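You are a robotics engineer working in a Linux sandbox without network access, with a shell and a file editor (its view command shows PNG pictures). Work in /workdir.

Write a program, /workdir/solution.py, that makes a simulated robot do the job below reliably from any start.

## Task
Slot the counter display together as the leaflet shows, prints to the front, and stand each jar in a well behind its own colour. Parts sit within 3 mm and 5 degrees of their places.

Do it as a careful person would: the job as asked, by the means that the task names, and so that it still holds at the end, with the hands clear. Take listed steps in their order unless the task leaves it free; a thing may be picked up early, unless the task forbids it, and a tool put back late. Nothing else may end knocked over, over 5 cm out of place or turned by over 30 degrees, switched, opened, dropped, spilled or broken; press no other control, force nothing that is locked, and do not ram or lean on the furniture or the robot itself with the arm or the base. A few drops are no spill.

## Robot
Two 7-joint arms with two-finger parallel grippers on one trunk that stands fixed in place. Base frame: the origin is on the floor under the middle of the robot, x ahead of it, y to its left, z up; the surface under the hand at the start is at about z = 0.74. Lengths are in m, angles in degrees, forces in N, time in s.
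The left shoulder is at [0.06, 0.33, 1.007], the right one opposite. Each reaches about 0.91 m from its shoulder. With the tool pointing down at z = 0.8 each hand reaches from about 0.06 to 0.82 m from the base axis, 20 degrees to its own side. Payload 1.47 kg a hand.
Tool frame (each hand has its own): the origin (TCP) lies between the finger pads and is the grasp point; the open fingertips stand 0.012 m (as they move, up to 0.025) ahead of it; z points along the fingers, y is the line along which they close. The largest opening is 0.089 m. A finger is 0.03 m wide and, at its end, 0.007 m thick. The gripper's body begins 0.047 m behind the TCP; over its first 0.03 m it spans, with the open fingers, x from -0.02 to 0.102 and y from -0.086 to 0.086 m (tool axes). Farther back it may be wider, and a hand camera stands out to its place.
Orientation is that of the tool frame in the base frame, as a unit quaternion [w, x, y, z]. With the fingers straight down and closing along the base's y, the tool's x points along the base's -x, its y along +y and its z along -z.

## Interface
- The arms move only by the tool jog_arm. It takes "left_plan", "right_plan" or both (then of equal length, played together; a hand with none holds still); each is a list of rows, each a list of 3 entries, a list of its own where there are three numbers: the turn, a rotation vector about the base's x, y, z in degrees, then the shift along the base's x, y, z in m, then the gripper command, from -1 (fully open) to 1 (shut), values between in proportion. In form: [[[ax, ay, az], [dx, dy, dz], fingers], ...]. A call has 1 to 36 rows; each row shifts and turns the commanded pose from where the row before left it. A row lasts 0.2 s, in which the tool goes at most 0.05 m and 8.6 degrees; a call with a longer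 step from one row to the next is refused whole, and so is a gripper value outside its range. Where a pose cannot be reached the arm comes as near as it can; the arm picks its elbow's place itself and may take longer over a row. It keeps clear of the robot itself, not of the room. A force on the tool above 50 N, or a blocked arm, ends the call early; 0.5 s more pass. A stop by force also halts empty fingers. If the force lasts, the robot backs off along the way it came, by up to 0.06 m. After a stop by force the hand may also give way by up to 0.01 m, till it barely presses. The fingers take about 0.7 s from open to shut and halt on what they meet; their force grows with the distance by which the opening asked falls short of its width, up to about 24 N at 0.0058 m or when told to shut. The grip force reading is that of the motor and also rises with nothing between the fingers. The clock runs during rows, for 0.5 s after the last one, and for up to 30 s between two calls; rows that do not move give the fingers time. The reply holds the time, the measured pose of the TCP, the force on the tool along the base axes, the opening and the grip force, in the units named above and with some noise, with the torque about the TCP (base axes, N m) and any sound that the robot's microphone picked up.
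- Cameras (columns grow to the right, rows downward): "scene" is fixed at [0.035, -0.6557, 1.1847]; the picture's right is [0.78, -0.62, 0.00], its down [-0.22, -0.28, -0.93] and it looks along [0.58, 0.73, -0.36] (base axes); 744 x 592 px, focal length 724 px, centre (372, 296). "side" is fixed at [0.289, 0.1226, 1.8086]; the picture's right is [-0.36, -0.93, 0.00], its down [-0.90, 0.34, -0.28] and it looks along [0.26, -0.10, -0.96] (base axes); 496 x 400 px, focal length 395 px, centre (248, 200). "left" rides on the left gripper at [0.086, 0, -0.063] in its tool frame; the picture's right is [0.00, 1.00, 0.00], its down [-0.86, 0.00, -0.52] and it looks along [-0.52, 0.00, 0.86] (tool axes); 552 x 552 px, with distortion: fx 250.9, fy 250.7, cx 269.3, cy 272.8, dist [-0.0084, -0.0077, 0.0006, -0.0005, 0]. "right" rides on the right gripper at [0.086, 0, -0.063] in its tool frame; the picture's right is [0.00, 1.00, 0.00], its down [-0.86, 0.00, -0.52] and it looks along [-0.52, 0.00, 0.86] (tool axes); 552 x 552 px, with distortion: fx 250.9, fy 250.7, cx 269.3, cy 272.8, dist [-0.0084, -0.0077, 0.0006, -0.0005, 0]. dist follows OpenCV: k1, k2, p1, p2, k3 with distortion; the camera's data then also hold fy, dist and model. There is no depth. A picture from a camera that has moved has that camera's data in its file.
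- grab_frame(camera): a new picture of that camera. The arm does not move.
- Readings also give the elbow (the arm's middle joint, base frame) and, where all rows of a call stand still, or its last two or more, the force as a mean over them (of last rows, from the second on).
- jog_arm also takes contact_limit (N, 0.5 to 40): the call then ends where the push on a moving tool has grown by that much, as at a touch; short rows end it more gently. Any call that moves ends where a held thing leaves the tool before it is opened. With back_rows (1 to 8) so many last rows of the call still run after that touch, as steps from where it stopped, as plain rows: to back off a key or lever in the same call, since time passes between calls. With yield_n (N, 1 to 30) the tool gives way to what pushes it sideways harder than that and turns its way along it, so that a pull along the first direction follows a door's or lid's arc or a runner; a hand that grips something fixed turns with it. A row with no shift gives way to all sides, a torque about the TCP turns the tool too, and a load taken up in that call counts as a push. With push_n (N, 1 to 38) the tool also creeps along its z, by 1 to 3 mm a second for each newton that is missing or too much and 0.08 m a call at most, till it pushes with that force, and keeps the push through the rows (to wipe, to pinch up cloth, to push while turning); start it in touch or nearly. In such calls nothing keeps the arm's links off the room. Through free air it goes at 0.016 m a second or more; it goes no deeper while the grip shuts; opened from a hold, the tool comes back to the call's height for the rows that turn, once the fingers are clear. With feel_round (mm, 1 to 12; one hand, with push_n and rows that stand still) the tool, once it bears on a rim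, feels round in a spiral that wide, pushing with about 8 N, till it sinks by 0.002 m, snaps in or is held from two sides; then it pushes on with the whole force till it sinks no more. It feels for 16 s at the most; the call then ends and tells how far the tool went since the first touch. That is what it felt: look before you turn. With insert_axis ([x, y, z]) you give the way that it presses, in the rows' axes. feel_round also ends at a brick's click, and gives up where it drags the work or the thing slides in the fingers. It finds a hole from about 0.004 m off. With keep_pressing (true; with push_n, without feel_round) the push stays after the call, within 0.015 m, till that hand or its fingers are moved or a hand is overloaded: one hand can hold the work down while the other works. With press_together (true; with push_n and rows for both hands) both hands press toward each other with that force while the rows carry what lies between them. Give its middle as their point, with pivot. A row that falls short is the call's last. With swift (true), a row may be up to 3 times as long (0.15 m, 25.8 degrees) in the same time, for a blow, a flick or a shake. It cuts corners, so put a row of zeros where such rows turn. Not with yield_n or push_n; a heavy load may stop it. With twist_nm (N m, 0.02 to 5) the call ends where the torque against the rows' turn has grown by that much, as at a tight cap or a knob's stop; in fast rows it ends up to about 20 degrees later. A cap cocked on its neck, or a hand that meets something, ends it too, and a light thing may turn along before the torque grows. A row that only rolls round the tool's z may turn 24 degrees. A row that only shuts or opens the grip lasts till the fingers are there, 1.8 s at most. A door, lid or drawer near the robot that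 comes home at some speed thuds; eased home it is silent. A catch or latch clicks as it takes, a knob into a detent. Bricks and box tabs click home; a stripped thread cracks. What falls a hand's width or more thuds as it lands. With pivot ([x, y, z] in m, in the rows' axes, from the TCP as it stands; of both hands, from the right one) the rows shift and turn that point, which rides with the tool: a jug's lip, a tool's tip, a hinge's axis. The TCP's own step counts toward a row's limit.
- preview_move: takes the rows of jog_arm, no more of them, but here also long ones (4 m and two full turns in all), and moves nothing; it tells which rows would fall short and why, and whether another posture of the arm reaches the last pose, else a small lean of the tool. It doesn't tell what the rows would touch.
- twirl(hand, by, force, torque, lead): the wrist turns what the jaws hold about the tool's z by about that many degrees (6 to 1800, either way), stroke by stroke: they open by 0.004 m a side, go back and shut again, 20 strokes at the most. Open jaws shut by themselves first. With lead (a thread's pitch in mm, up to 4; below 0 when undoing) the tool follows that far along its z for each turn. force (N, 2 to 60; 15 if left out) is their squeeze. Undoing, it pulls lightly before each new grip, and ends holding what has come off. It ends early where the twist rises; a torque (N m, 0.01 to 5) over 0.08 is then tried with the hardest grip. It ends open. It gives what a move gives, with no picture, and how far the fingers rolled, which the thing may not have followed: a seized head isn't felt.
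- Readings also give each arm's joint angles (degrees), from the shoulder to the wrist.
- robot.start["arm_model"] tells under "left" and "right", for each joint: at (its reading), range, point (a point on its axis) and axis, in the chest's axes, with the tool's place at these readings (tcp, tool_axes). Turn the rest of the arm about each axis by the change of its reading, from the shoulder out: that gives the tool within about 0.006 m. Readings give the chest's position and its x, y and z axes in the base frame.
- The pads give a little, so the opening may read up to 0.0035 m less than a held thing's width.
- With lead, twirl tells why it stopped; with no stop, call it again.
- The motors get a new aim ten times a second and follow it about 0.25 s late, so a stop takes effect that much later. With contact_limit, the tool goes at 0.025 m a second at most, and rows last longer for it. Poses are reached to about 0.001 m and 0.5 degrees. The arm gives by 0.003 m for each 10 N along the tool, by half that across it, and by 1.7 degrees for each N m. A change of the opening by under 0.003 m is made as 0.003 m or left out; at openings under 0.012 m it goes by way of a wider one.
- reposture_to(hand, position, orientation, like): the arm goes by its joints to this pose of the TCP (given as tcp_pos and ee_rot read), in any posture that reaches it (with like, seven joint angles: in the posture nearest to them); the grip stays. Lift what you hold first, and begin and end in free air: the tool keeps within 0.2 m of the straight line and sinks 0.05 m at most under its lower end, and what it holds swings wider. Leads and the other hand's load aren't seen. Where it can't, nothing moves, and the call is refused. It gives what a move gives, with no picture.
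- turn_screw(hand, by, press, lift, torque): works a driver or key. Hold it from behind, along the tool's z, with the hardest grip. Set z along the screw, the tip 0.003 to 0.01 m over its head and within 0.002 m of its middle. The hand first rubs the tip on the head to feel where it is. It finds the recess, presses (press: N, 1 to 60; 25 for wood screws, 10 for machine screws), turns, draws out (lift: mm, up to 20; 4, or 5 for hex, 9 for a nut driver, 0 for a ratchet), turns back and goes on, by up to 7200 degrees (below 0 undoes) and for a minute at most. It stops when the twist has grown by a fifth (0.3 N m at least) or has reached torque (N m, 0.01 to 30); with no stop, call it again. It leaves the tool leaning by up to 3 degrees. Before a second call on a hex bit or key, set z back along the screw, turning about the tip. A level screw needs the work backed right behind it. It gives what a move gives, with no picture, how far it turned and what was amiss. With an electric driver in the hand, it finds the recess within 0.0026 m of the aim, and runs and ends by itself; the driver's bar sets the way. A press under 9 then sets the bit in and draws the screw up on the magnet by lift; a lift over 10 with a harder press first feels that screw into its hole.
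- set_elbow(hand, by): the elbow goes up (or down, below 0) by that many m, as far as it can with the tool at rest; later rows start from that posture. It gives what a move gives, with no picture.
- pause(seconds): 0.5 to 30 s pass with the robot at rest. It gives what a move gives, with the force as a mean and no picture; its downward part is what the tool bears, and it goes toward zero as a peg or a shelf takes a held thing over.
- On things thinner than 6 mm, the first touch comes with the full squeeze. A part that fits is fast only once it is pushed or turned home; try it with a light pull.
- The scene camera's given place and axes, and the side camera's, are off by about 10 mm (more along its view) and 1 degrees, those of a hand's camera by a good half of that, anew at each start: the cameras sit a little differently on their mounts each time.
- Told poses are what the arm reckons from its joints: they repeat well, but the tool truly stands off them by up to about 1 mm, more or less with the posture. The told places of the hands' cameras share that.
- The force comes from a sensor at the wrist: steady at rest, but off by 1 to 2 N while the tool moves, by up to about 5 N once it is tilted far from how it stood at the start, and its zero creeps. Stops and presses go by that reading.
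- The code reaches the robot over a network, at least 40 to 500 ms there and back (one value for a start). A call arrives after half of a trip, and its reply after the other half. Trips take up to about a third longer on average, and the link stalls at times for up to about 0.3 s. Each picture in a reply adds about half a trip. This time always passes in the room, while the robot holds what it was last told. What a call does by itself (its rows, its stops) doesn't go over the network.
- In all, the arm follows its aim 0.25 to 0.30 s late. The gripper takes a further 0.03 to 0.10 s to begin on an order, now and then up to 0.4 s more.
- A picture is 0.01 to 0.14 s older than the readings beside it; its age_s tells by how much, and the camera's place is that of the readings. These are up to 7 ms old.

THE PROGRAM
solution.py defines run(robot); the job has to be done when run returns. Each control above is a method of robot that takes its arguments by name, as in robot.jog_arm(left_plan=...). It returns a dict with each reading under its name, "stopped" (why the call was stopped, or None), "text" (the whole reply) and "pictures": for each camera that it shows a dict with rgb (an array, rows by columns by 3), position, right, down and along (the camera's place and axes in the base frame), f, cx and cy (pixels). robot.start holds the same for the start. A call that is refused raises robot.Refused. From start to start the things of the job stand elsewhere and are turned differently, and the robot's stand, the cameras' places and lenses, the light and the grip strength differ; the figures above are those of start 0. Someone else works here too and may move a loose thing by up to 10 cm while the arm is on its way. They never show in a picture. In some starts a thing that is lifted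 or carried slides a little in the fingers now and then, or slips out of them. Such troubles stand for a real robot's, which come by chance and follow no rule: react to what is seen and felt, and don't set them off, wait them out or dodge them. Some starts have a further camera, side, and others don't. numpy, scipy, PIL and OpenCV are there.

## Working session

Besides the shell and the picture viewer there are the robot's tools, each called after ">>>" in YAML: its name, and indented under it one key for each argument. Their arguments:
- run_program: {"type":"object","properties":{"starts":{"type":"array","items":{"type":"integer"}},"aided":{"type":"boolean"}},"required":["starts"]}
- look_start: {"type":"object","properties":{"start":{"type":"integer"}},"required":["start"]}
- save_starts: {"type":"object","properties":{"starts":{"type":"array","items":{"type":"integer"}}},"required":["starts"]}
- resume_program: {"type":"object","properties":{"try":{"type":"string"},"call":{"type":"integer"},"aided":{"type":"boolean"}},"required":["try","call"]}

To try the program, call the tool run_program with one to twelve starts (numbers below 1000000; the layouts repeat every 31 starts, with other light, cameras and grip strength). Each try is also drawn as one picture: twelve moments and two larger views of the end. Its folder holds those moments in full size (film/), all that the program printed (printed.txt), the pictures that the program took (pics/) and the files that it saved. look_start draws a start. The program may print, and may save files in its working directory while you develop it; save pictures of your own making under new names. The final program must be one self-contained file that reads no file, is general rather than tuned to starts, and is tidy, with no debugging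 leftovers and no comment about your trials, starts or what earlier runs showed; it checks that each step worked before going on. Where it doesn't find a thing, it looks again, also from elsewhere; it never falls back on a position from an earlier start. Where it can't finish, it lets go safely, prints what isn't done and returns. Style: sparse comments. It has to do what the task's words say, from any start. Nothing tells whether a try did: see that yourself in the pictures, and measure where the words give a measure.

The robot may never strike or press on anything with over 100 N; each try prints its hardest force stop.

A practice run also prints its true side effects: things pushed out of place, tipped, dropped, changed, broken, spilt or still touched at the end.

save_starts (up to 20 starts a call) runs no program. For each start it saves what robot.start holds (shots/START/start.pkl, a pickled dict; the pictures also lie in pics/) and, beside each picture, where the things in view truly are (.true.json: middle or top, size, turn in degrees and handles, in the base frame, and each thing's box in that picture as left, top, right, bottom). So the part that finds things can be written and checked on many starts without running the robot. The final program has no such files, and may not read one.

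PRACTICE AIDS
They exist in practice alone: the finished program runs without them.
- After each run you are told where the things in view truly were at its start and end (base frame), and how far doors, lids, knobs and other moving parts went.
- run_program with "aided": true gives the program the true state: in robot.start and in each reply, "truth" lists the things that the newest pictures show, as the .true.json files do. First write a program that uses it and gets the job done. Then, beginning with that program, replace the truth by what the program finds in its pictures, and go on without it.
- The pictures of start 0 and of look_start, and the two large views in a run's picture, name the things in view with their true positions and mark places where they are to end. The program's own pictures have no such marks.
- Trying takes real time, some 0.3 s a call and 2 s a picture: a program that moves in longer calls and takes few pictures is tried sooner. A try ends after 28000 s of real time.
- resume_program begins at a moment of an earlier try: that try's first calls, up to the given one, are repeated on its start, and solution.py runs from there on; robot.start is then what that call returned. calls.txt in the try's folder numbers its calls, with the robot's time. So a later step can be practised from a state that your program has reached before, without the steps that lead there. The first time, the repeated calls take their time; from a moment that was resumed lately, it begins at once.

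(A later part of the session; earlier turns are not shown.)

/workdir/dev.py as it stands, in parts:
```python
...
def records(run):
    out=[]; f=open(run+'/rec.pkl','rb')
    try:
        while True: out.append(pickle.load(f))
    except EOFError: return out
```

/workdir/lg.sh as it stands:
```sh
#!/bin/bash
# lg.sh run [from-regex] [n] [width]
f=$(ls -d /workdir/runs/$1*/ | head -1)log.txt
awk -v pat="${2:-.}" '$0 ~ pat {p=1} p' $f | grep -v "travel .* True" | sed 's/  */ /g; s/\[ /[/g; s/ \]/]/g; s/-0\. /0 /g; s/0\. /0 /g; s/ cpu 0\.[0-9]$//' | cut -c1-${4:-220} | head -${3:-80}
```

```bash
cd /workdir && cat src/f_job.py harness.py
```

```text
Step = namedtuple("Step", "name kind colour seat")
NUDGES = [(0, 0), (0, 0), (0.7, 0.7), (-0.7, -0.7), (0.7, -0.7), (-0.7, 0.7), (1.4, 0), (-1.4, 0), (0, 1.4), (0, -1.4)]


def misfit(thing, seat):
    """How far the thing stands beside its seat, and over it, at the worst point."""
    yaw = np.degrees(np.arctan2(*(inv(seat) @ thing.T)[1::-1, 0]))
    seat = seat @ pose(turn=(0, 0, {"jar": yaw, "deck": 180 * round(yaw / 180)}.get(thing.kind, 0)))
    d = apply(thing.T, thing.shape.points) - apply(seat, thing.shape.points)
    return np.linalg.norm(d[:, :2], axis=1).max(), d[:, 2].max()


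class Job(Cell):
    def __init__(self, robot):
        super().__init__(robot)
        self.done = {}

    def steps(self, colours):
        def in_groove(y):
            return lambda: self.base.T @ pose((0, y, -GROOVE_DEPTH))

        def across(u, engaged, bottom):
            def seat():
                a, b = (apply(self.done[name].T, (u, 0, engaged)) for name in ("left side board", "right side board"))
                return facing((a + b) / 2, self.base.T[:3, 2], a - b) @ pose((0, 0, bottom - engaged))
            return seat

        def on(name, p):
            def seat():
                T = self.done[name].T
                return facing(T[:3, 3], T[:3, 2], T[:3, 1] * np.sign(T[:3, 1] @ self.base.T[:3, 1])) @ pose(p)
            return seat

        steps = [Step("left side board", "side", None, in_groove(SPAN)),
                 Step("right side board", "side", None, in_groove(-SPAN)),
                 Step("lower deck", "deck", None, across(-38.5, 54, 44)),
                 Step("upper deck", "deck", None, across(35, 99, 89)),
                 Step("back board", "back", None, across(68, 70, GROOVE_DEPTH)),
                 Step("riser", "riser", None, across(2, 70, GROOVE_DEPTH)),
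                 Step("front board", "front", None, across(-70.5, 36, GROOVE_DEPTH)),
                 Step("header", "header", None, on("back board", (0, 0, 137.5)))]
        return steps + [Step(f"{colour} jar in the {deck}", "jar", colour, on(deck, (0, y, DECK_THICK - WELL_DEPTH)))
                        for deck in ("upper deck", "lower deck") for y, colour in zip(WELLS, colours)]

    def confirm(self, hand, thing):
        """Whether the thing still stands under the hand; its place is brought up to date."""
        views, before = [hand.look()], thing.T
        across = int(HANDLING[thing.kind].closing[1])
        ranges = {"jar": {0: (6, 1), 1: (6, 1)}, "deck": {0: (5, 1), 1: (5, 1), 5: (2, 1)}}
        search(views, thing, self.things, nearby(before, ranges.get(thing.kind, {across: (1, 1), 4 - across: (4, 0.5)})), 2)
        share, points = fit(views, {thing: LOOSE[thing.kind]}, self.things, priors={thing: before})[thing]
        if share < 0.4 or points < 15:
            thing.T = before
            return False
        return True

    def seek(self, thing):
        """Looks for a thing that is not where it was, from more and more places."""
        hand = self.hands[int(thing.T[1, 3] < 0)]
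        self.park(hand.other)
        others, views = [t for t in self.things if t is not thing], []
        rests = [shifted(T, -T[:3, 3] * (1, 1, 0)) for T in self.rests(thing.kind, 45 if thing.kind == "deck" else 6)]
        for angles in ((0, 72, 90), (35, 55, 0), (-30, 55, 0), (70, 60, 0), (0, 50, 90)):
            views += self.glance(hand, thing.T[:3, 3], *angles, 330)
            for found in len(views) > 1 and recognise(thing.kind, thing.colour, views, others, rests, thing.T[:2, 3], (160, 160)) or ():
                thing.T = found.T
                return
        raise Trouble(f"the {thing.kind} is not to be seen")

    def fetch(self, step):
        """Picks up a thing for this step and returns the plan for it."""
        for _ in range(5):
            things = [t for t in self.things if (t.kind, t.colour) == (step.kind, step.colour) and not t.placed]
            plan = best_plan(self.hands, [(t, self.room(t)) for t in things], step.seat())
            if plan is None:
                raise Trouble("no grip fits")
            hand, thing = plan.hand, plan.thing
            tool, above = plan.take.stance @ plan.grip.tool, plan.grip.depth + APPROACH
            self.park(hand.other)
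            if not self.travel(hand, shifted(thing.T @ tool, above * Z)):
                raise Trouble("no way there")
            hand.open(plan.take.opening)
            if self.confirm(hand, thing):
                way = [shifted(thing.T @ tool, above * Z), thing.T @ tool]
                if hand.move(way, 4, touch=6) and self.confirm(hand, thing):
                    hand.open(0)
                    if abs(hand.opening - HANDLING[step.kind].width) < 3.6:
                        hand.held, hand.grasp = thing, inv(plan.grip.tool)
                        if not hand.move([shifted(hand.aim, 20 * Z)], 4):
                            raise Trouble("it does not lift")
                        return plan
                    hand.open(plan.take.opening)
                self.withdraw(hand, above)
            self.seek(thing)
        raise Trouble("it could not be gripped")

    def post(self, hand, thing, seat):
        """Brings the free hand to where its camera sees the thing go in, face on."""
        worker = hand.other
        low = shifted(seat, HANDLING[thing.kind].mouth * Z)
        points = apply(low, thing.shape.points[::len(thing.shape.points) // 40])
        target, drop = points.mean(0), seat[:3, 3] - thing.T[:3, 3]
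        lowered = [(shifted(T, drop), half) for T, half in worker.bulk()]
        room = self.room(boxes=worker.bulk() + lowered)
        blockers = [b for t in self.things if t is not thing for b in t.boxes()]
        blockers += [(low @ inv(worker.grasp) @ T, half) for T, half in gripper_boxes(worker.opening)]
        options = []
        for azimuth, elevation, distance, spin in itertools.product(range(60, 301, 15), (28, 42, 56), (230, 290), range(0, 360, 45)):
            T = gaze(target, azimuth, elevation, distance, spin)
            sight = unit(target - apply(T, NOMINAL_MOUNT[:3, 3]))
            if hand.arm.spare(T) > 10:
                options.append((4 * (1 - abs(sight @ worker.T[:3, 1])) + distance / 120 + 0.3 * (spin % 180 > 0), T))
        ranked = []
        for cost, T in sorted(options, key=lambda option: option[0]):
            if len(ranked) < 14 and self.fits(hand, T, room):
                own = [(T @ B, half) for B, half in gripper_boxes(13)[:-1]]
                ranked.append((cost + 4 * hidden(points, apply(T, NOMINAL_MOUNT[:3, 3]), blockers + own).mean(), T))
        if not any(self.travel(hand, T) for _, T in sorted(ranked, key=lambda option: option[0])):
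            raise Trouble("there is no place to watch from")

    def measure(self, hand, thing, slack, poses):
        """Finds the thing and what it goes into in the pictures of both hands."""
        views = [hand.look(), hand.other.look()]
        targets = {t: FITTED[t.kind] for t in self.things if t is self.base or t.placed and t.kind != "jar"}
        before = thing.T
        search(views, thing, self.things, poses, 2)
        share, points = fit(views, {**targets, thing: slack}, self.things, (3.5, 2, 1.5), ARM_ERROR, priors={thing: before})[thing]
        return share > 0.4 and points > 30

    def gauge(self, hand):
        """Measures how the thing sits in the fingers."""
        thing = hand.held
        slack = (4, 0.7, 4, 0.6, 3, 0.6) if HANDLING[thing.kind].closing[1] else (0.7, 4, 4, 3, 0.6, 0.6)
        poses = nearby(hand.T, {0: (12, 2), 2: (12, 2), 4: (8, 1)}, (0, 0, 15)) @ hand.grasp
        if hand.opening < HANDLING[thing.kind].width - 3.6 or not self.measure(hand, thing, slack, poses):
            raise Trouble("it is not seen in the hand")
        hand.grasp = inv(hand.T) @ thing.T

    def insert(self, plan, step):
        """Lines the held thing up over its seat, lets it in as far as the fingers can go, and lets go."""
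        hand, thing, how, site = plan.hand, plan.thing, HANDLING[step.kind], plan.put

        def goal(rise, nudge=(0, 0)):
            return shifted(step.seat() @ site.stance, (*nudge, rise))

        def tool(rise, nudge=(0, 0)):
            return goal(rise, nudge) @ inv(hand.grasp)

        high = next((h for h in (how.hover + 24, how.hover + 12) if hand.arm.spare(tool(h)) > 8), how.hover)
        if not self.travel(hand, tool(high)):
            raise Trouble("no way to its place")
        self.post(hand.other, thing, goal(0))
        self.gauge(hand)
        site = best_site(hand.arm, self.room(thing), thing, step.seat(), Grip(0, inv(hand.grasp), 0), False, 30) or site
        hand.move([tool(high), tool(how.hover)], 6)
        for nudge in NUDGES:
            for _ in range(4):
                hand.move([tool(how.mouth + 5, nudge)], 3, touch=5)
                self.gauge(hand)
                beside, over = misfit(thing, goal(how.mouth + 5, nudge))
                if beside < 1.5 and abs(over) < 2:
                    break
            hand.move([tool(how.mouth + 3, nudge), tool(site.rise - 0.5 * (site.rise == 0), nudge)], 1.2, touch=5)
            self.gauge(hand)
            beside, over = misfit(thing, goal(0))
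            if over < min(site.rise + 3, how.mouth - 2.5) and beside < 3:
                hand.open(site.opening)
                self.withdraw(hand, plan.grip.depth + APPROACH - 6)
                return
            hand.move([shifted(hand.aim, (how.mouth + 5 - min(over, how.mouth)) * Z)], 3)
        raise Trouble("it does not go in")

    def settle(self, plan, step):
        """Checks that the thing sits home."""
        hand, thing = plan.hand, plan.thing
        released = thing.T
        poses = np.array([between(released, shifted(released, -h * Z), 1) for h in np.arange(0, plan.put.rise + 3)])
        seen = self.measure(hand, thing, (1.5, 1.5, 3, 1.5, 1.5, 0.7), poses)
        beside, over = misfit(thing, step.seat())
        if not seen or beside > 3 or over > 1.5:
            raise Trouble("it does not sit right")

    def do(self, step):
        plan = self.fetch(step)
        self.insert(plan, step)
        self.settle(plan, step)
        plan.thing.placed = True
        self.done[step.name] = plan.thing


def run(robot):
    job = Job(robot)
    for step in job.steps(job.survey()):
        job.do(step)
    for hand in job.hands:
        job.park(hand)


# ---- dev harness (not part of the final program) ----
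import pickle as _pickle, time as _time, os as _os, traceback as _tb, json as _json
np.set_printoptions(precision=1, suppress=True, linewidth=200)
_CFG = _json.load(open("/workdir/cfg.json")) if _os.path.exists("/workdir/cfg.json") else {}
_S = dict(calls=0, t0=_time.time(), pics=0, job=None, rt=0)
_log = open("log.txt", "w", buffering=1)


_rec = open("rec.pkl", "wb")


def _swivel(r, h):
    hand = _S["job"].hands[h == "right"]
    P = hand.arm.frames(np.radians(r[h + "_joint angles"]))[1]
    u = unit(P[5] - P[1])
    side = unit(np.cross(Z, u))
    return hand.side * np.degrees(np.arctan2((P[3] - P[1]) @ side, (P[3] - P[1]) @ np.cross(u, side)))


def L(*a):
    print("[%d %.0fs]" % (_S["calls"], _S["rt"]), *a, file=_log)


class _Spy:
    def __init__(self, robot):
        self._r = robot

    def __getattr__(self, name):
        f = getattr(self._r, name)
        if name in ("start", "Refused"):
            return f

        def call(**k):
            _S["calls"] += 1
            try:
                r = f(**k)
            except Exception as e:
                L("  REFUSED", name, str(e)[:200])
                raise
            _S["rt"] = r.get("time_s", _S["rt"])
            _S["last"] = r
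            _pickle.dump((name, k, {a: b for a, b in r.items() if a != "pictures"}), _rec)
            _rec.flush()
            if name == "preview_move":
                if "fall short" in r["text"]:
                    L("  preview:", r["text"][:300].replace("\n", " "))
            elif name != "grab_frame":
                h = k.get("hand") or ("left" if "left_plan" in k else "right")
                sound = [l for l in r["text"].split("\n") if "sound" in l.lower() or "heard" in l.lower()]
                L("  %s %s n%d%s" % (name[:3], h[0], len(k.get(h + "_plan", [])), " c%g" % k["contact_limit"] if "contact_limit" in k else ""),
                  np.array(r[h + "_tcp_pos"]) * 1e3, "F", np.array(r[h + "_wrist_force"]), "w%.1f" % (r[h + "_opening"] * 1e3),
                  "sw %d J7 %d" % (_swivel(r, h), r[h + "_joint angles"][6]), r["stopped"] or "", *sound)
            return r
        return call


def _wrap(cls, name, show=lambda a, r: ""):
    f = getattr(cls, name)

    def g(*a, **k):
        t = _time.process_time()
        r = f(*a, **k)
        L(name, show(a, r), "cpu %.1f" % (_time.process_time() - t))
        return r
    setattr(cls, name, g)


def _p(T):
    return np.r_[T[:3, 3], turn_of(T)]


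_look = Hand.look


def _look2(self):
    v = _look(self)
    _S["pics"] += 1
    v.id = _S["calls"]
    cv2.imwrite("v%d.png" % v.id, np.clip(v.rgb, 0, 255).astype(np.uint8)[..., ::-1])
    v.truth = _S["last"].get("truth")
    return v


Hand.look = _look2
_fit = fit


def fit(views, targets, things, *a, **k):
    before = {t: t.T for t in targets}
    r = _fit(views, targets, things, *a, **k)
    if len(views) <= 2 and _S.get("surveyed") or len(targets) > 10:
        L("   fit", [v.id for v in views], "; ".join("%s %.2f/%d %s" % (t.colour or t.kind, *r[t], offset(before[t], t.T) if targets[t] is not None and (not t.placed or np.abs(offset(before[t], t.T)).max() > 0.45) else "") for t in targets),
          "err", *[_p(v.error) for v in views[:2] if np.abs(_p(v.error)).max() > 0])
    if len(views) <= 2 and _S.get("surveyed") or len(targets) > 10:
        _pickle.dump(dict(views=[dict(id=v.id, tool=v.tool, mount=v.mount.T, error=v.error, hands=v.hands, f=v.f, centre=v.centre, dist=v.dist, truth=v.truth) for v in views],
                          things=[(t.kind, t.colour, t.T, t.placed, t in targets) for t in {*things, *targets}]), open("fit%d.pkl" % _S["calls"], "wb"))
    return r


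_misfit = misfit


def misfit(thing, seat):
    r = _misfit(thing, seat)
    L("   misfit %.1f %.1f" % r, offset(seat, thing.T), "at", _p(thing.T))
    return r


_best_plan = best_plan


def best_plan(*a, **k):
    t = _time.process_time()
    p = _best_plan(*a, **k)
    if p:
        L("plan %s c%.1f tip" % (p.hand.name, p.cost), apply(p.grip.tool, (0, 0, 24.7)), "z", p.grip.tool[:3, 2], "take w%d" % p.take.opening, turn_of(p.take.stance),
          "put h%.1f" % p.put.rise, turn_of(p.put.stance), "thing", _p(p.thing.T), "cpu %.1f" % (_time.process_time() - t))
    return p


_wrap(Cell, "calibrate", lambda a, r: "%s n%d mount %s base %s" % (a[1].name, len(r), offset(NOMINAL_MOUNT, a[1].mount.T), _p(a[0].base.T)))
_wrap(Cell, "take_stock", lambda a, r: str(r))
_wrap(Cell, "travel", lambda a, r: "%s %s" % (a[1].name, r))
_wrap(Job, "post", lambda a, r: "eye %s" % (apply(a[1].T, NOMINAL_MOUNT[:3, 3]) - a[3][:3, 3]))
_wrap(Job, "seek", lambda a, r: "%s" % _p(a[1].T))
_wrap(Job, "gauge", lambda a, r: "grasp %s" % _p(inv(a[1].grasp)))
_do, _survey, _run = Job.do, Job.survey, run


def _dump(job):
    _pickle.dump(dict(things=[(t.kind, t.colour, t.T, t.placed) for t in job.things], done={k: job.things.index(t) for k, t in job.done.items()},
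                      fixtures=job.fixtures, floor=job.floor, colours=_S["colours"], calls=_S["calls"],
                      hands=[(h.mount.T, h.aim, h.grip) for h in job.hands]), open("state%d.pkl" % len(job.done), "wb"))


def _survey2(self):
    _S["job"] = self
    if _CFG.get("resume"):
        s = _pickle.load(open(_CFG["resume"], "rb"))
        for kind, colour, T, placed in s["things"]:
            self.things.append(Thing(kind, T, colour))
            self.things[-1].placed = placed
        self.base, self.fixtures, self.floor = self.things[0], s["fixtures"], s["floor"]
        self.done = {k: self.things[i] for k, i in s["done"].items()}
        for h, (m, aim, grip) in zip(self.hands, s["hands"]):
            h.mount.T, h.aim, h.grip = m, aim, grip
        _S["calls"], _S["colours"] = s["calls"], s["colours"]
    else:
        _S["colours"] = _survey(self)
        L("survey", _S["colours"], *[offset(NOMINAL_MOUNT, h.mount.T) for h in self.hands])
        for t in self.things:
            L("  ", t.kind, t.colour or "", _p(t.T))
    _S["surveyed"] = True
    return _S["colours"]


def _do2(self, step):
    if step.name in self.done:
        return
    _dump(self)
    if len(self.done) >= _CFG.get("stop", 99):
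        raise SystemExit
    L("STEP", len(self.done), step.name, "real %.0f" % (_time.time() - _S["t0"]))
    print("step", len(self.done), "call", _S["calls"], end="; ")
    return _do(self, step)


Job.survey, Job.do = _survey2, _do2


def run(robot):
    try:
        _run(_Spy(robot))
    except SystemExit:
        pass
    except Exception:
        L(_tb.format_exc())
        print(_tb.format_exc()[-700:])
    L("END real %.0f cpu %.0f pics %d" % (_time.time() - _S["t0"], _time.process_time(), _S["pics"]))
    if _S["job"] and _S["job"].things:
        _pickle.dump([(t.kind, t.colour, t.T, t.placed) for t in _S["job"].things], open("end.pkl", "wb"))
```

```bash
cd /workdir && cat dev.py tools.py t5.py && ./lg.sh 011 "STEP 3" 140 200
```

```text
import sys,glob,pickle
sys.path.insert(0,'/workdir')
from tools import *
exec(''.join(open(f).read() for f in sorted(glob.glob('/workdir/src/[a-f]_*.py'))))
def qpose(p,q):
    T=np.eye(4); T[:3,:3]=Rotation.from_quat([*q[1:],q[0]]).as_matrix(); T[:3,3]=np.array(p)*1e3; return T
def campose(c):
    T=np.eye(4); T[:3,:3]=Rotation.from_matrix(np.array([c['right'],c['down'],c['along']]).T).as_matrix(); T[:3,3]=np.array(c['position'])*1e3; return T
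def oldview(f,mounts,k=1):
    r=pickle.load(open(f,'rb')); h=list(r['pictures'])[0]; s=r['state']; c=r['pictures'][h]
    tool=campose(c)@inv(NOMINAL_MOUNT); tool[:3,3]+=k*(np.array(s[h+'_tcp_pos'])*1e3-tool[:3,3])
    o='left' if h=='right' else 'right'; To=qpose(s[o+'_tcp_pos'],s[o+'_ee_rot'])
    hb=[(tool@T,a) for T,a in gripper_boxes(s[h+'_opening']*1e3)[:-1]]+[(To@T,a) for T,a in gripper_boxes(s[o+'_opening']*1e3)]
    v=View(c,tool,mounts[h],hb); v.name=f.split('/')[-1][:-4]; v.h=h; return v
def draw(v,targets,things,s=2,crop=None,flip=True):
    im=cv2.resize(np.clip(v.rgb,0,255).astype(np.uint8),None,fx=s,fy=s,interpolation=cv2.INTER_CUBIC)
    for t in targets:
        e=Edges(v,t,things)
        if not len(e.P): continue
        e.find(1.5); ok=(e.weight>.2)&(abs(e.misses())<1)
        for p,o in zip(v.project(apply(t.T,e.P)),ok):
            cv2.circle(im,tuple(int(x) for x in ((p+.5)*s-.5)*16),16,(0,255,0) if o else (255,0,0),-1,shift=4)
    if flip: im=im[::-1,::-1]
    if crop: im=im[crop[1]*s:crop[3]*s,crop[0]*s:crop[2]*s]
    return np.ascontiguousarray(im)
np.set_printoptions(precision=2,suppress=True,linewidth=170)
def ortho(v,T,a,b,ra,rb,s=8,gain=1,step=5):
    u=np.arange(ra[0],ra[1],1/s); w=np.arange(rb[1],rb[0],-1/s)
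    P=apply(T,u[None,:,None]*np.array(a)+w[:,None,None]*np.array(b))
    m=v.project(P).astype(np.float32); im=np.clip(cv2.remap(v.rgb,m[...,0],m[...,1],cv2.INTER_CUBIC)*gain,0,255).astype(np.uint8)
    for t in range(int(np.ceil(ra[0]/step))*step,int(ra[1]),step):
        x=int((t-ra[0])*s); cv2.line(im,(x,0),(x,12),(255,0,0),1); cv2.putText(im,str(t),(x-10,22),0,.33,(255,255,0)) if t%(2*step)==0 else 0
    for t in range(int(np.ceil(rb[0]/step))*step,int(rb[1]),step):
        y=int((rb[1]-t)*s); cv2.line(im,(0,y),(im.shape[1],y),(255,0,0),1); cv2.putText(im,str(t),(0,y-2),0,.33,(255,255,0))
    return im
def records(run):
    out=[]; f=open(run+'/rec.pkl','rb')
    try:
        while True: out.append(pickle.load(f))
    except EOFError: return out
import pickle, json, numpy as np, cv2
def load(i): return pickle.load(open(f'/workdir/shots/{i}/start.pkl','rb'))
def truth(i):
    import glob
    T={}
    for f in glob.glob(f'/workdir/shots/{i}/pics/*.true.json'):
        for t in json.load(open(f))['things']:
            T[(t['name'],tuple(t['centre']))]=t
    return list(T.values())
def save(n,im): cv2.imwrite(f'/workdir/v/{n}.png',np.ascontiguousarray(im[...,::-1]) if im.ndim==3 else im)
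def grid(ims,c):
    h=max(i.shape[0] for i in ims); w=max(i.shape[1] for i in ims)
    r=(len(ims)+c-1)//c
    G=np.zeros((r*h,c*w,3),np.uint8)
    for k,i in enumerate(ims):
        if i.ndim==2: i=np.dstack([i]*3)
        G[k//c*h:k//c*h+i.shape[0],k%c*w:k%c*w+i.shape[1]]=i
    return G
from dev import *
import time,sys
KIND={'stepped side board':'side','jar deck':'deck','low front board':'front','riser board':'riser','tall back board':'back','header sign':'header'}
def world(i):
    th=[]
    for t in truth(i):
        k=KIND.get(t['name'],'jar'); c=np.array(t['centre'])*1e3
        yaw=0 if k=='jar' else (t['yaw']+180)%180-90
        th.append(Thing(k,pose((c[0],c[1],749),(0,0,yaw)),t['name'].split()[0] if k=='jar' else None))
    b=[t for t in th if t.kind=='back'][0].T
    return Thing('base',pose((b[0,3]-82,b[1,3]-285,769))),th
class H: 
    def __init__(s,st,n): s.name=n; s.arm=Arm(st['arm_model'][n],np.array(st['chest position'])*1e3)
if __name__=='__main__':
  print(len(gripper_points(13)))
  for i in map(int,sys.argv[1:]):
    st=load(i); hands=[H(st,'left'),H(st,'right')]; base,th=world(i); B=base.T
    fix=[box((-12,12),(-75,75),(0,12),t.T) if t.kind!='side' else box((-64,64),(-12,12),(0,12),t.T) for t in th if t.kind not in('jar','deck')]
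    steps=[('side',None,pose((0,110,-14))),('side',None,pose((0,-110,-14))),('deck',None,pose((-38.5,0,30))),('deck',None,pose((35,0,75))),('back',None,pose((68,0,0))),('riser',None,pose((2,0,0))),('front',None,pose((-70.5,0,0))),('header',None,pose((68,0,137.5)))]
    steps+=[('jar',c,pose((x,y,z))) for x,z in((35,79),(-38.5,34)) for y,c in zip(WELLS,HUES)]
    print('start',i,B[:2,3])
    for k,c,S in steps:
        t0=time.time()
        ch=[(t,Room([base]+[o for o in th if o is not t],fix,749)) for t in th if t.kind==k and t.colour==c and not t.placed]
        p=best_plan(hands,ch,B@S)
        if p is None: print('  ',k,'NONE'); t=ch[0][0]
        else:
            t=p.thing; g=p.grip.tool; tilt=np.degrees(np.arctan2(g[0,2]+g[1,2],-g[2,2])); tip=apply(g,(0,0,24.7))
            print('  %-6s %-5s c%.1f tip%s tilt%3.0f cam%+d take c%.1f w%d %s J7 %d sp%d| put c%.1f h%.1f %s J7 %d sp%d %.1fs'%(k,p.hand.name,p.cost,tip.round(),tilt,np.sign(g[0,0]+g[1,0]),p.take.cost,p.take.opening,turn_of(p.take.stance)[1:].round(),np.degrees(p.take.roll),p.hand.arm.spare(t.T@p.take.stance@g),p.put.cost,p.put.rise,turn_of(p.put.stance)[1:].round(),np.degrees(p.put.roll),p.hand.arm.spare(B@S@p.put.stance@g),time.time()-t0))
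        t.T=B@S; t.placed=True
[168 339s] STEP 3 upper deck real 234
[168 339s] plan left c3.8 tip [0 0 1.3] z [0 0 -1.] take w76 [0 0 0.] put h0.0 [0 0 0.] thing [466.6 350.2 750.1 0 -0.2 0.]
[170 347s] jog r n20 [369.1 -410.2 1089.7] F [0.2 0.1 0.2] w13.2 sw 11 J7 -40 
[172 352s] jog l n19 [464.6 348.7 810.1] F [0 -0.4 0.1] w12.9 sw 2 J7 90 
[173 354s] jog l n2 [464.9 348.4 809.8] F [0 -0.5 0.2] w75.9 sw 2 J7 91 
[174 354s] fit [174] deck 0.96/272 [0.4 0.4 -0.2 0.1 0 0.] err
[175 358s] jog l n11 c6 [465.6 348.6 776.6] F [-0.3 -0.3 0.] w75.9 sw 7 J7 98 
[176 358s] fit [176] deck 0.98/255 [0.2 -0.2 -0.1 0 0.1 0.] err
[177 360s] jog l n2 [465.7 348.6 777.] F [-1.2 -1.3 3.2] w54.1 sw 7 J7 98 
[178 363s] jog l n6 [465.4 348.7 795.9] F [-0.1 -0.9 -0.8] w54.1 sw 4 J7 94 
[180 368s] jog l n15 [654. 63.6 916.4] F [-0.3 -0.3 -0.6] w54.1 sw 26 J7 127 
[181 373s] rep r n0 [370.1 -409.6 1089.9] F [0.4 0.9 -0.3] w13.2 sw -1 J7 148 
[183 380s] jog r n23 [497.4 65.7 876.4] F [-1.8 -0.1 -2.] w13.2 sw 26 J7 142 
[183 380s] post eye [-203.5 0.9 128.1]
[185 380s] fit [184, 185] base 0.74/183 ; side 0.73/182 ; side 0.77/181 ; deck 0.98/466 ; deck 0.88/573 [-0.3 0 0.7 0 0 0.] err [0.4 -0.1 0.2 0 0 -0.] [0.2 0.7 0.1 -0.1 0 -0.1]
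[185 380s] gauge grasp [0.3 -2. 27.4 127.3 127.2 0.]
[186 384s] jog l n7 [654.7 61.6 893.4] F [-0.3 -0.2 -0.8] w54.1 sw 27 J7 128 
[187 386s] jog l n2 c5 [653.7 61.6 889.9] F [-0.3 -0.2 -0.7] w54.1 sw 27 J7 128 
[189 386s] fit [188, 189] base 0.73/173 ; side 0.75/153 ; side 0.79/157 ; deck 0.98/478 ; deck 0.88/571 [-0.4 -0.3 -0.1 -0.1 0.1 0.] err [0.1 -0.4 0.3 0 0 -0.] [0.3 0.6 0.2 0 0 -0.1]
[189 386s] gauge grasp [0.6 -1.7 27.5 127.3 127.2 0.3]
[189 386s] misfit 3.0 -0.1 [-1.9 -2. -0.3 0 -0.2 0.1] at [653.2 63.3 862.4 0 -0.1 0.1]
[190 390s] jog l n1 c5 [654.5 62.2 890.6] F [0.2 -0.6 -0.6] w54.1 sw 27 J7 128 
[192 390s] fit [191, 192] base 0.73/174 ; side 0.76/153 ; side 0.78/158 ; deck 0.98/481 ; deck 0.88/565 [-0.1 0.2 0 0.1 -0.1 -0.2] err [0.3 -0.6 0.3 0 0 -0.1] [0.3 0.6 0.2 -0.1 0 -0.1]
[192 390s] gauge grasp [0.8 -1.9 27.5 127.2 127.4 0.1]
[192 390s] misfit 2.0 0.6 [-1.3 -1.2 0.5 0 -0.2 0.1] at [653.8 64.1 863.1 0 -0.1 0.1]
[193 393s] jog l n1 c5 [654.3 60.8 890.] F [0 0.1 -1.] w54.1 sw 27 J7 128 
[195 393s] fit [194, 195] base 0.72/174 ; side 0.74/153 ; side 0.78/160 ; deck 0.98/481 ; deck 0.89/567 [0.4 0.6 0.4 0 0.1 0.2] err [0.9 -0.2 -0.1 0 0 -0.] [0.2 0.7 0.1 -0.1 0 -0.1]
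[195 393s] gauge grasp [0.3 -2.6 27. 127.3 127.1 0.3]
[195 393s] misfit 2.3 0.5 [-1. -1.8 0.4 0 -0.2 0.1] at [654. 63.4 863. 0 -0.1 0.1]
[196 396s] jog l n1 c5 [654.1 60.4 890.1] F [-0.1 -0.5 -0.9] w54.1 sw 27 J7 128 
[198 396s] fit [197, 198] base 0.72/174 ; side 0.78/151 ; side 0.80/157 ; deck 0.98/482 ; deck 0.88/566 [-0.5 -0.5 -0.7 0 -0.1 -0.] err [0.4 -0.7 0.6 0 0 -0.] [0.3 0.7 0.1 -0.1 0 -0.1]
[198 396s] gauge grasp [0.9 -2.1 27.7 127.3 127.2 0.2]
[198 396s] misfit 3.5 -0.1 [-1.8 -2.7 -0.2 0 -0.3 0.1] at [653.3 62.5 862.4 0 -0.2 0.1]
[199 401s] jog l n17 c5 [654.7 61.1 885.1] F [-0.1 -0.3 0.2] w54.1 sw 27 J7 128 stopped in row 10 (left hand): the force on the tool changed by as much as was asked; the commanded pose now lies on the
[201 401s] fit [200, 201] base 0.73/174 ; side 0.78/147 ; side 0.78/161 ; deck 0.98/478 ; deck 0.92/556 [0.1 -0.1 0.4 0 0 -0.] err [0.3 -0.6 0.2 0 0 -0.] [0.2 0.7 0.2 -0.1 0 -0.1]
[201 401s] gauge grasp [0.7 -2. 27.4 127.3 127.2 0.2]
[201 401s] misfit 2.4 13.3 [-1.1 -1.9 13.2 0 -0.2 0.1] at [654. 63.1 857.7 0 -0.1 0.1]
[202 404s] jog l n2 [654.3 61. 890.1] F [-0.2 -0.4 -0.7] w54.1 sw 27 J7 128 
[203 405s] jog l n1 c5 [655.9 62.8 889.9] F [-0.6 -0.5 -0.9] w54.1 sw 27 J7 127 
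[205 405s] fit [204, 205] base 0.72/174 ; side 0.75/157 ; side 0.79/158 ; deck 0.98/483 ; deck 0.89/563 [0 -0.2 0.1 0 -0.1 -0.] err [0.2 -0.6 0.1 0 0 -0.1] [0.3 0.6 0.1 -0.1 0 -0.1]
[205 405s] gauge grasp [0.8 -1.8 27.2 -127.3 -127.2 -0.1]
[205 405s] misfit 1.3 0.9 [-0.1 -0.6 0.1 0.3 0.2 -0.4] at [655. 64.8 862.7 0.3 0.3 -0.4]
[206 412s] jog l n17 c5 [656. 62.8 872.3] F [-1.1 -0.3 1.8] w54.1 sw 27 J7 128 
[208 412s] fit [207, 208] base 0.73/177 ; side 0.74/148 ; side 0.86/154 ; deck 0.98/501 ; deck 0.95/557 [-0.1 0.4 0 0.1 0 -0.] err [0.5 -0.7 0.2 -0.1 0 -0.] [0.2 0.7 0.1 -0.1 0.1 -0.1]
[208 412s] gauge grasp [0.9 -2.2 27.3 127.3 127.2 0.]
[208 412s] misfit 0.8 0.6 [-0.1 0.1 0.5 0.1 0 -0.3] at [655.1 65. 845. 0.1 0.1 -0.4]
[209 416s] jog l n2 [655.6 63.2 870.4] F [0.1 -0.1 0.1] w59.7 sw 27 J7 128 
[210 418s] jog l n6 c8 [655.6 63.2 898.5] F [-0.4 -0.5 0.2] w59.7 sw 26 J7 127 
[212 418s] fit [211, 212] base 0.79/242 ; side 0.70/190 ; side 0.79/165 ; deck 0.98/605 ; deck 0.93/603 [0 0.5 0 0 -0.2 -0.] err [0.4 -0.7 0.5 -0.1 0 -0.] [0.4 0.7 0 -0.1 0.1 -0.1]
[212 418s] misfit 0.8 0.7 [0 0.1 0.4 0.1 -0.2 -0.3] at [655.1 65.6 845. 0.1 -0.1 -0.4]
[212 418s] STEP 4 back board real 313
[212 418s] plan left c1.8 tip [0 0 123.5] z [0 -0.5 -0.9] take w36 [0 0 0.] put h0.0 [0 0 0.] thing [701.8 350.4 749.3 0 -0.1 0.]
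[214 426s] jog r n22 [369.3 -409.7 1089.4] F [0.6 0.3 0.5] w13.2 sw -2 J7 140 
[216 433s] jog l n28 [701.5 363. 953.5] F [-0.3 0 -1.6] w59.7 sw 71 J7 -78 
[217 435s] jog l n2 [701.4 363.3 953.9] F [-0.7 -0.1 -1.8] w35.6 sw 71 J7 -77 
[218 435s] fit [218] back 0.97/126 [1.2 -0.3 -0.2 -0.1 -0.4 0.] err
[219 440s] jog l n17 c6 [701.8 363.2 893.2] F [-0.7 -0.4 -1.5] w35.6 sw 71 J7 -78 
[220 440s] fit [220] back 0.83/84 [0.8 1.8 0.8 -0.1 -0.5 -0.] err
[221 443s] jog l n2 [701.8 363.2 893.5] F [-1. 0.1 -1.5] w5.3 sw 71 J7 -78 
[222 445s] jog l n6 [701.8 363.5 913.] F [-0.5 0 -2.8] w5.0 sw 71 J7 -78 
[224 451s] jog l n20 [687.9 78.5 1036.5] F [-0.7 -0.1 -2.7] w5.0 sw 65 J7 -54 
[226 457s] jog r n22 [529.6 67. 905.1] F [-1.6 -0.3 -2.] w13.2 sw 26 J7 137 
[226 457s] post eye [-204. 2. 232.]
[228 457s] fit [227, 228] base 0.74/190 ; side 0.85/131 ; side 0.70/181 ; deck 0.99/524 ; deck 0.90/608 ; back 0.76/276 [-0.1 -3.1 -0.6 -0.8 -0.1 -0.] err [-0.1 0.5 0.5 0 0 -0.] [0.3 1.2 0.6 -0.1 0.1 
[228 457s] gauge grasp [0.3 12.6 143.8 110.3 -110.2 29.7]
[229 461s] jog l n6 [688.4 79.4 1012.7] F [-0.8 0.1 -2.5] w5.0 sw 64 J7 -54 
[230 466s] jog l n19 c5 [688.3 78.8 957.4] F [-0.7 0.2 -2.6] w5.0 sw 65 J7 -54 
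[232 466s] fit [231, 232] base 0.75/177 ; side 0.93/96 ; side 0.77/148 ; deck 0.98/527 [0.2 -0.5 -0.2 0 0 -0.]; deck 0.90/605 ; back 0.80/162 [0.4 1.5 1.4 0.8 -0.2 -0.] err [-0.4 0.6 0.4 0.1 0 0.] [0.
[232 466s] gauge grasp [0.3 12.2 145.1 110.4 -110.2 29.4]
[232 466s] misfit 1.6 -2.0 [1.1 0.9 -2.2 -0.1 -0.6 -0.1] at [689.3 66.4 812.3 -0.1 -0.5 -0.1]
[233 469s] jog l n1 c5 [688.1 78.8 958.4] F [-1.1 0 -3.] w5.0 sw 65 J7 -54 
[235 469s] fit [234, 235] base 0.75/179 ; side 0.89/96 ; side 0.77/150 ; deck 0.97/525 ; deck 0.90/605 ; back 0.83/162 [0.3 -2.4 1.5 -1. 0 0.] err [-0.2 0.4 0.2 0.1 0 -0.] [0.2 0.7 0.5 -0.1 0.1 -0.1]
[235 469s] gauge grasp [0 12.4 143.7 110.4 -110.2 29.4]
[235 469s] misfit 1.6 0.3 [1.2 0.8 0.2 0 -0.6 -0.1] at [689.4 66.3 814.7 0 -0.5 -0.1]
[236 472s] jog l n1 c5 [688.3 78.7 957.1] F [-0.7 0.1 -2.7] w5.0 sw 65 J7 -54 
[238 472s] fit [237, 238] base 0.74/178 ; side 0.92/96 ; side 0.72/150 ; deck 0.98/526 ; deck 0.90/605 ; back 0.80/162 [0 0.1 -1.4 0 -0.1 -0.] err [-0.3 0.6 0.4 0.1 0 0.] [0.1 0.6 0.5 -0.1 0 -0.1]
[238 472s] gauge grasp [0.2 12.3 145.1 110.4 -110.1 29.3]
[238 472s] misfit 1.8 -2.3 [1.4 0.9 -2.4 0 -0.7 -0.1] at [689.6 66.4 812. 0 -0.6 -0.1]
[239 475s] jog l n1 c5 [688.2 78.6 959.] F [-0.7 -0.2 -2.8] w5.0 sw 65 J7 -54 
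[241 475s] fit [240, 241] base 0.74/177 ; side 0.89/97 ; side 0.77/150 ; deck 0.98/526 ; deck 0.90/606 ; back 0.81/163 [0.1 -0.1 -0.3 0 0 0.] err [-0.3 0.5 0.7 0.1 0 0.] [0.1 0.6 0.5 -0.1 0 -0.1]
[241 475s] gauge grasp [0.1 12.4 145.4 110.4 -110.1 29.3]
[241 475s] misfit 1.7 -0.7 [1.4 0.6 -0.8 0 -0.7 -0.1] at [689.6 66.1 813.7 0 -0.6 -0.1]
[242 485s] jog l n36 c5 [688.7 78.5 917.2] F [-0.7 -0.2 -2.8] w5.0 sw 64 J7 -54 
[243 488s] jog l n4 c5 [688.6 78.7 913.5] F [-0.6 -0.3 0.3] w5.0 sw 64 J7 -55 
[245 488s] fit [244, 245] base 0.63/116 ; side 0.96/85 ; side 0.80/141 ; deck 0.97/519 ; deck 0.99/530 ; back 0.67/273 [0 0 0.8 0 -0.2 -0.1] err [-0.1 0.8 0.4 0 0 0.] [0.3 0.5 0.5 -0.1 0 -0.1]
[245 488s] gauge grasp [0.5 12.5 144.6 110.4 -110 29.2]
[245 488s] misfit 1.5 -0.5 [1.2 0.5 -0.5 0 -0.5 -0.1] at [689.1 66.2 768.9 0 -0.4 -0.1]
[246 491s] jog l n2 [688.2 78.9 911.6] F [-0.6 0.3 -1.8] w12.9 sw 64 J7 -55 
[247 494s] jog l n11 c8 [688. 79.2 965.8] F [-0.5 0.1 -1.8] w12.9 sw 64 J7 -55 
[249 494s] fit [248, 249] base 0.73/180 ; side 0.91/117 ; side 0.74/149 ; deck 0.98/520 ; deck 0.90/603 ; back 0.79/352 [0.5 -0.1 0.1 0 -0.2 0.1] err [-0.4 0.6 0.6 0 0 -0.] [0.3 0.6 0.5 -0.1 0 -0.1]
[249 494s] misfit 1.9 -0.4 [1.8 0.4 -0.5 0 -0.8 -0.] at [689.7 66.1 769. 0 -0.7 -0.]
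[249 494s] STEP 5 riser real 380
[249 494s] plan left c6.6 tip [0 0 79.] z [0 0 -1.] take w22 [0 0 0.] put h17.3 [0 0 0.] thing [645.8 350.4 749.7 0.1 -0.1 0.]
[251 503s] jog r n22 [369.3 -408.4 1089.6] F [0.4 0.4 0.2] w13.2 sw -3 J7 135 
[253 510s] jog l n28 [644.6 350.5 881.8] F [-0.3 -0.4 0.] w12.9 sw 20 J7 102 
[254 512s] jog l n2 [644.5 350.2 881.5] F [-0.3 -0.1 -0.2] w22.1 sw 20 J7 102 
[255 512s] fit [255] riser 1.00/120 [1.1 1.4 0.8 0.1 -0.4 0.] err
[256 517s] jog l n11 c6 [645.5 351.9 851.] F [-0.3 -0.2 0.2] w22.1 sw 20 J7 103 
[257 517s] fit [257] riser 0.99/116 [0 1.8 1. 0.1 0.1 0.] err
[258 520s] jog l n2 [645.8 351. 851.4] F [-0.5 -0.2 0.1] w5.0 sw 20 J7 103 
[259 522s] jog l n6 [645.1 351. 871.] F [-0.3 -0.2 -0.8] w5.0 sw 19 J7 102 
[261 526s] jog l n15 [621.2 65.4 993.2] F [-0.1 -0.5 -0.8] w5.0 sw 26 J7 128 
[261 526s] Traceback (most recent call last):
 File "solution.py", line 1516, in run
 _run(_Spy(robot))
 ~~~~^^^^^^^^^^^^^
 File "solution.py", line 1339, in run
 job.do(step)
 ~~~~~~^^^^^^
 File "solution.py", line 1508, in _do2
 return _do(self, step)
 File "solution.py", line 1330, in do
 self.insert(plan, step)
 ~~~~~~~~~~~^^^^^^^^^^^^
 File "solution.py", line 1295, in insert
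 if not self.travel(hand, tool(high)):
 ~~~~~~~~~~~^^^^^^^^^^^^^^^^^^
 File "solution.py", line 1405, in g
 r = f(*a, **k)
 File "solution.py", line 1037, in travel
 if self.glide(hand, goal):
 ~~~~~~~~~~^^^^^^^^^^^^
 File "solution.py", line 1021, in glide
 raise Trouble(f"the {hand.name} hand was stopped on its way")
<run_path>.Trouble: the left hand was stopped on its way

[261 526s] END real 400 cpu 15 pics 68
```

View /workdir/start0/pics/000_scene.png

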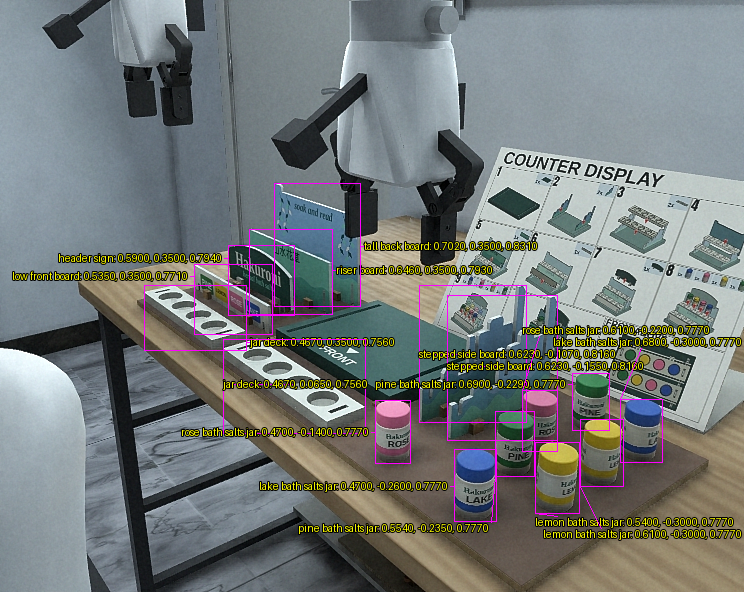

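```bash
cd /workdir && cat > t6.py <<'EOF'
from dev import *
import sys
R=records(glob.glob('/workdir/runs/011*')[0])
for alpha in (0.3,0.5,0.7,1):
    aim={}; errs=[]
    for name,k,r in R:
        if name=='reposture_to':
            h=k['hand']; aim[h]=np.array(k['position'])*1e3
        if name!='jog_arm': continue
        h='left' if 'left_plan' in k else 'right'
        m=np.array(r[h+'_tcp_pos'])*1e3
        d=sum(np.array(x[1]) for x in k[h+'_plan'])*1e3
        if h not in aim or r['stopped']: aim[h]=m; continue
        p=aim[h]+d; e=m-p; aim[h]=p+alpha*e
        errs.append((np.linalg.norm(d),*e,len(k[h+'_plan'])))
        if alpha==1: print(h[0],len(k[h+'_plan']),d.round(1),e.round(1),np.linalg.norm(sum(np.array(x[0]) for x in k[h+'_plan'])).round(1),k.get('contact_limit',''))
    E=np.array(errs); s=E[:,0]<70
    print(alpha,'small',np.sqrt((E[s,1:4]**2).mean(0)),'large',np.sqrt((E[~s,1:4]**2).mean(0)))
EOF
python3 t6.py | head -90
```

```text
0.3 small [0.31 0.51 0.61] large [0.7  0.77 0.94]
0.5 small [0.3  0.46 0.6 ] large [0.68 0.74 0.91]
0.7 small [0.31 0.45 0.63] large [0.68 0.74 0.92]
l 2 [0. 0. 0.] [-0.6  0.8 -0.1] 0.0 
l 17 [  0.5  -0.2 -55.8] [ 0.2 -0.9  0.4] 0.2 6
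l 2 [0. 0. 0.] [0.1 0.1 0.1] 0.0 
l 6 [ 0.  0. 20.] [-0.9 -0.4 -0.9] 0.0 
l 12 [ -3.2 282.   33.1] [ 1.2 -0.9  0.6] 0.1 
l 7 [ -0.   -0.2 -23.3] [-0.1 -0.6  0.2] 0.1 
l 2 [ 0.  0. -5.] [ 0.   1.7 -0.3] 0.0 5
l 18 [  0.6  -0.1 -19.5] [-0.  -0.5  0.8] 0.0 5
l 2 [0. 0. 0.] [-0.4  0.1 -1.2] 0.0 
l 11 [ 0.   0.  50.1] [ 0.1 -0.2  0.5] 0.0 8
l 14 [-269.2  234.9  188.3] [-0.6  0.9  0.7] 45.6 
r 11 [  60.7 -202.3   21.4] [ 0.7 -0.2  1.9] 64.2 
r 2 [0. 0. 0.] [-0.3 -0.3 -0.2] 0.0 
r 15 [  1.7   0.3 -51.5] [-0.   0.2 -0.6] 0.2 6
r 2 [0. 0. 0.] [0.1 0.  0.3] 0.0 
r 6 [ 0.  0. 20.] [-0.2  0.1 -0.2] 0.0 
r 4 [ -4.3 109.5  33.1] [0.3 0.6 0.5] 0.0 
l 15 [ 207.  -326.8 -225.9] [ 1.3 -1.3 -0.9] 70.6 
r 6 [  1.3   0.3 -22.9] [-0.1 -0.5 -0.9] 0.1 
r 2 [ 0.  0. -5.] [0.3 0.  0.8] 0.0 5
r 18 [ -0.1  -0.2 -19.1] [-0.2  0.5 -0.1] 0.2 5
r 2 [0. 0. 0.] [-0.4 -0.1 -1.1] 0.0 
r 10 [ 0.  0. 46.] [-0.3 -0.9  0.2] 0.0 8
l 15 [-206.9  326.8  225.9] [-1.1  1.1  0.6] 82.2 
r 15 [-169.5  109.9  -76.4] [ 0.4  0.9 -0.9] 89.8 
r 2 [0. 0. 0.] [0.  0.  0.3] 0.0 
r 11 [ -0.6   0.5 -33.9] [0.1 0.7 0.3] 0.1 6
r 2 [0. 0. 0.] [ 0.  -0.7  0.5] 0.0 
r 6 [ 0.  0. 20.] [ 0.2 -0.4 -0.6] 0.0 
r 8 [115.3  -0.9  76. ] [0.2 0.4 0.6] 0.2 
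l 24 [  55.9 -339.9 -241.7] [-1.6 -0.8 -1.2] 175.7 
r 6 [  0.2   1.2 -24.5] [ 0.1  0.1 -0.5] 0.4 
r 2 [ 0.  0. -4.] [-0.3  0.   0.2] 0.0 5
r 17 [  0.3  -0.4 -18.2] [-0.3  0.5  1.3] 0.0 5
r 2 [0. 0. 0.] [ 0.2 -0.6 -1.8] 0.0 
r 6 [ 0.   0.  27.5] [0.1 0.  0.4] 0.0 8
r 20 [-211.8 -476.   237.4] [-1.3 -0.1  0.8] 55.9 
l 19 [ 40.6 280.1 -38.7] [-0.3 -0.7  1.7] 139.0 
l 2 [0. 0. 0.] [ 0.3 -0.3 -0.3] 0.0 
l 11 [  0.4   0.3 -33.7] [ 0.3 -0.1  0.5] 0.1 6
l 2 [0. 0. 0.] [0.1 0.  0.4] 0.0 
l 6 [ 0.  0. 20.] [-0.3  0.1 -1.1] 0.0 
l 15 [ 188.4 -285.3  120.8] [ 0.2  0.2 -0.3] 0.3 
r 23 [ 127.6  475.2 -213.3] [-0.2  0.5 -0.3] 167.2 
l 7 [  0.2  -2.  -22.7] [ 0.5  0.  -0.3] 0.1 
l 2 [ 0.  0. -4.] [-1.   0.   0.5] 0.0 5
l 1 [0.3 0.3 0.1] [0.5 0.3 0.6] 0.2 5
l 1 [ 0.1 -0.2 -0. ] [-0.3 -1.2 -0.6] 0.2 5
l 1 [-0.5 -0.8 -0.5] [0.3 0.4 0.6] 0.2 5
l 2 [0. 0. 5.] [-0.4 -0.1  0. ] 0.0 
l 1 [ 1.2  1.9 -0.2] [ 0.4 -0.1 -0. ] 0.2 5
l 17 [  0.1   0.6 -18.6] [ 0.  -0.6  1. ] 0.1 5
l 2 [0. 0. 0.] [-0.4  0.4 -1.9] 0.0 
l 6 [ 0.   0.  27.5] [0.  0.  0.6] 0.0 8
r 22 [-127.6 -475.2  213.3] [-0.5 -0.2 -0.3] 162.2 
l 28 [ 45.6 299.3  55.4] [ 0.3  0.5 -0.4] 179.9 
l 2 [0. 0. 0.] [-0.1  0.3  0.4] 0.0 
l 17 [  0.4  -0.1 -60.2] [-0.   0.  -0.5] 0.1 6
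l 2 [0. 0. 0.] [0.  0.  0.3] 0.0 
l 6 [ 0.  0. 20.] [ 0.   0.3 -0.5] 0.0 
l 20 [ -13.7 -285.   124.3] [-0.2  0.  -0.8] 0.2 
r 22 [ 160.6  474.8 -185.9] [-0.3  1.9  1.6] 162.2 
l 6 [  0.4   0.5 -25. ] [0.1 0.4 1.2] 0.2 
l 19 [  0.   0. -55.] [-0.1 -0.6 -0.3] 0.0 5
l 1 [ 0.  -0.6  1.3] [-0.2  0.6 -0.3] 0.3 5
l 1 [-0.2  0.2 -1.4] [ 0.4 -0.3  0.1] 0.1 5
l 1 [ 0.2 -0.1  1.4] [-0.3  0.   0.5] 0.1 5
l 36 [ -0.    0.2 -40.5] [ 0.5 -0.3 -1.3] 0.0 5
l 4 [ 0.   0.  -4.7] [-0.1  0.2  1. ] 0.0 5
l 2 [0. 0. 0.] [-0.4  0.2 -1.9] 0.0 
l 11 [ 0.  0. 54.] [-0.2  0.3  0.2] 0.0 8
r 22 [-160.6 -474.8  185.9] [ 0.3 -0.6 -1.4] 158.8 
l 28 [-43.  272.4 -82.9] [-0.4 -1.1 -1.1] 179.9 
l 2 [0. 0. 0.] [-0.1 -0.3 -0.3] 0.0 
l 11 [  0.3   1.2 -31.2] [0.7 0.5 0.7] 0.1 6
l 2 [0. 0. 0.] [ 0.3 -0.9  0.4] 0.0 
l 6 [ 0.  0. 20.] [-0.7  0.  -0.4] 0.0 
l 15 [ -23.8 -285.9  123.2] [-0.1  0.3 -1. ] 0.2 
1 small [0.34 0.48 0.73] large [0.71 0.8  0.98]
```

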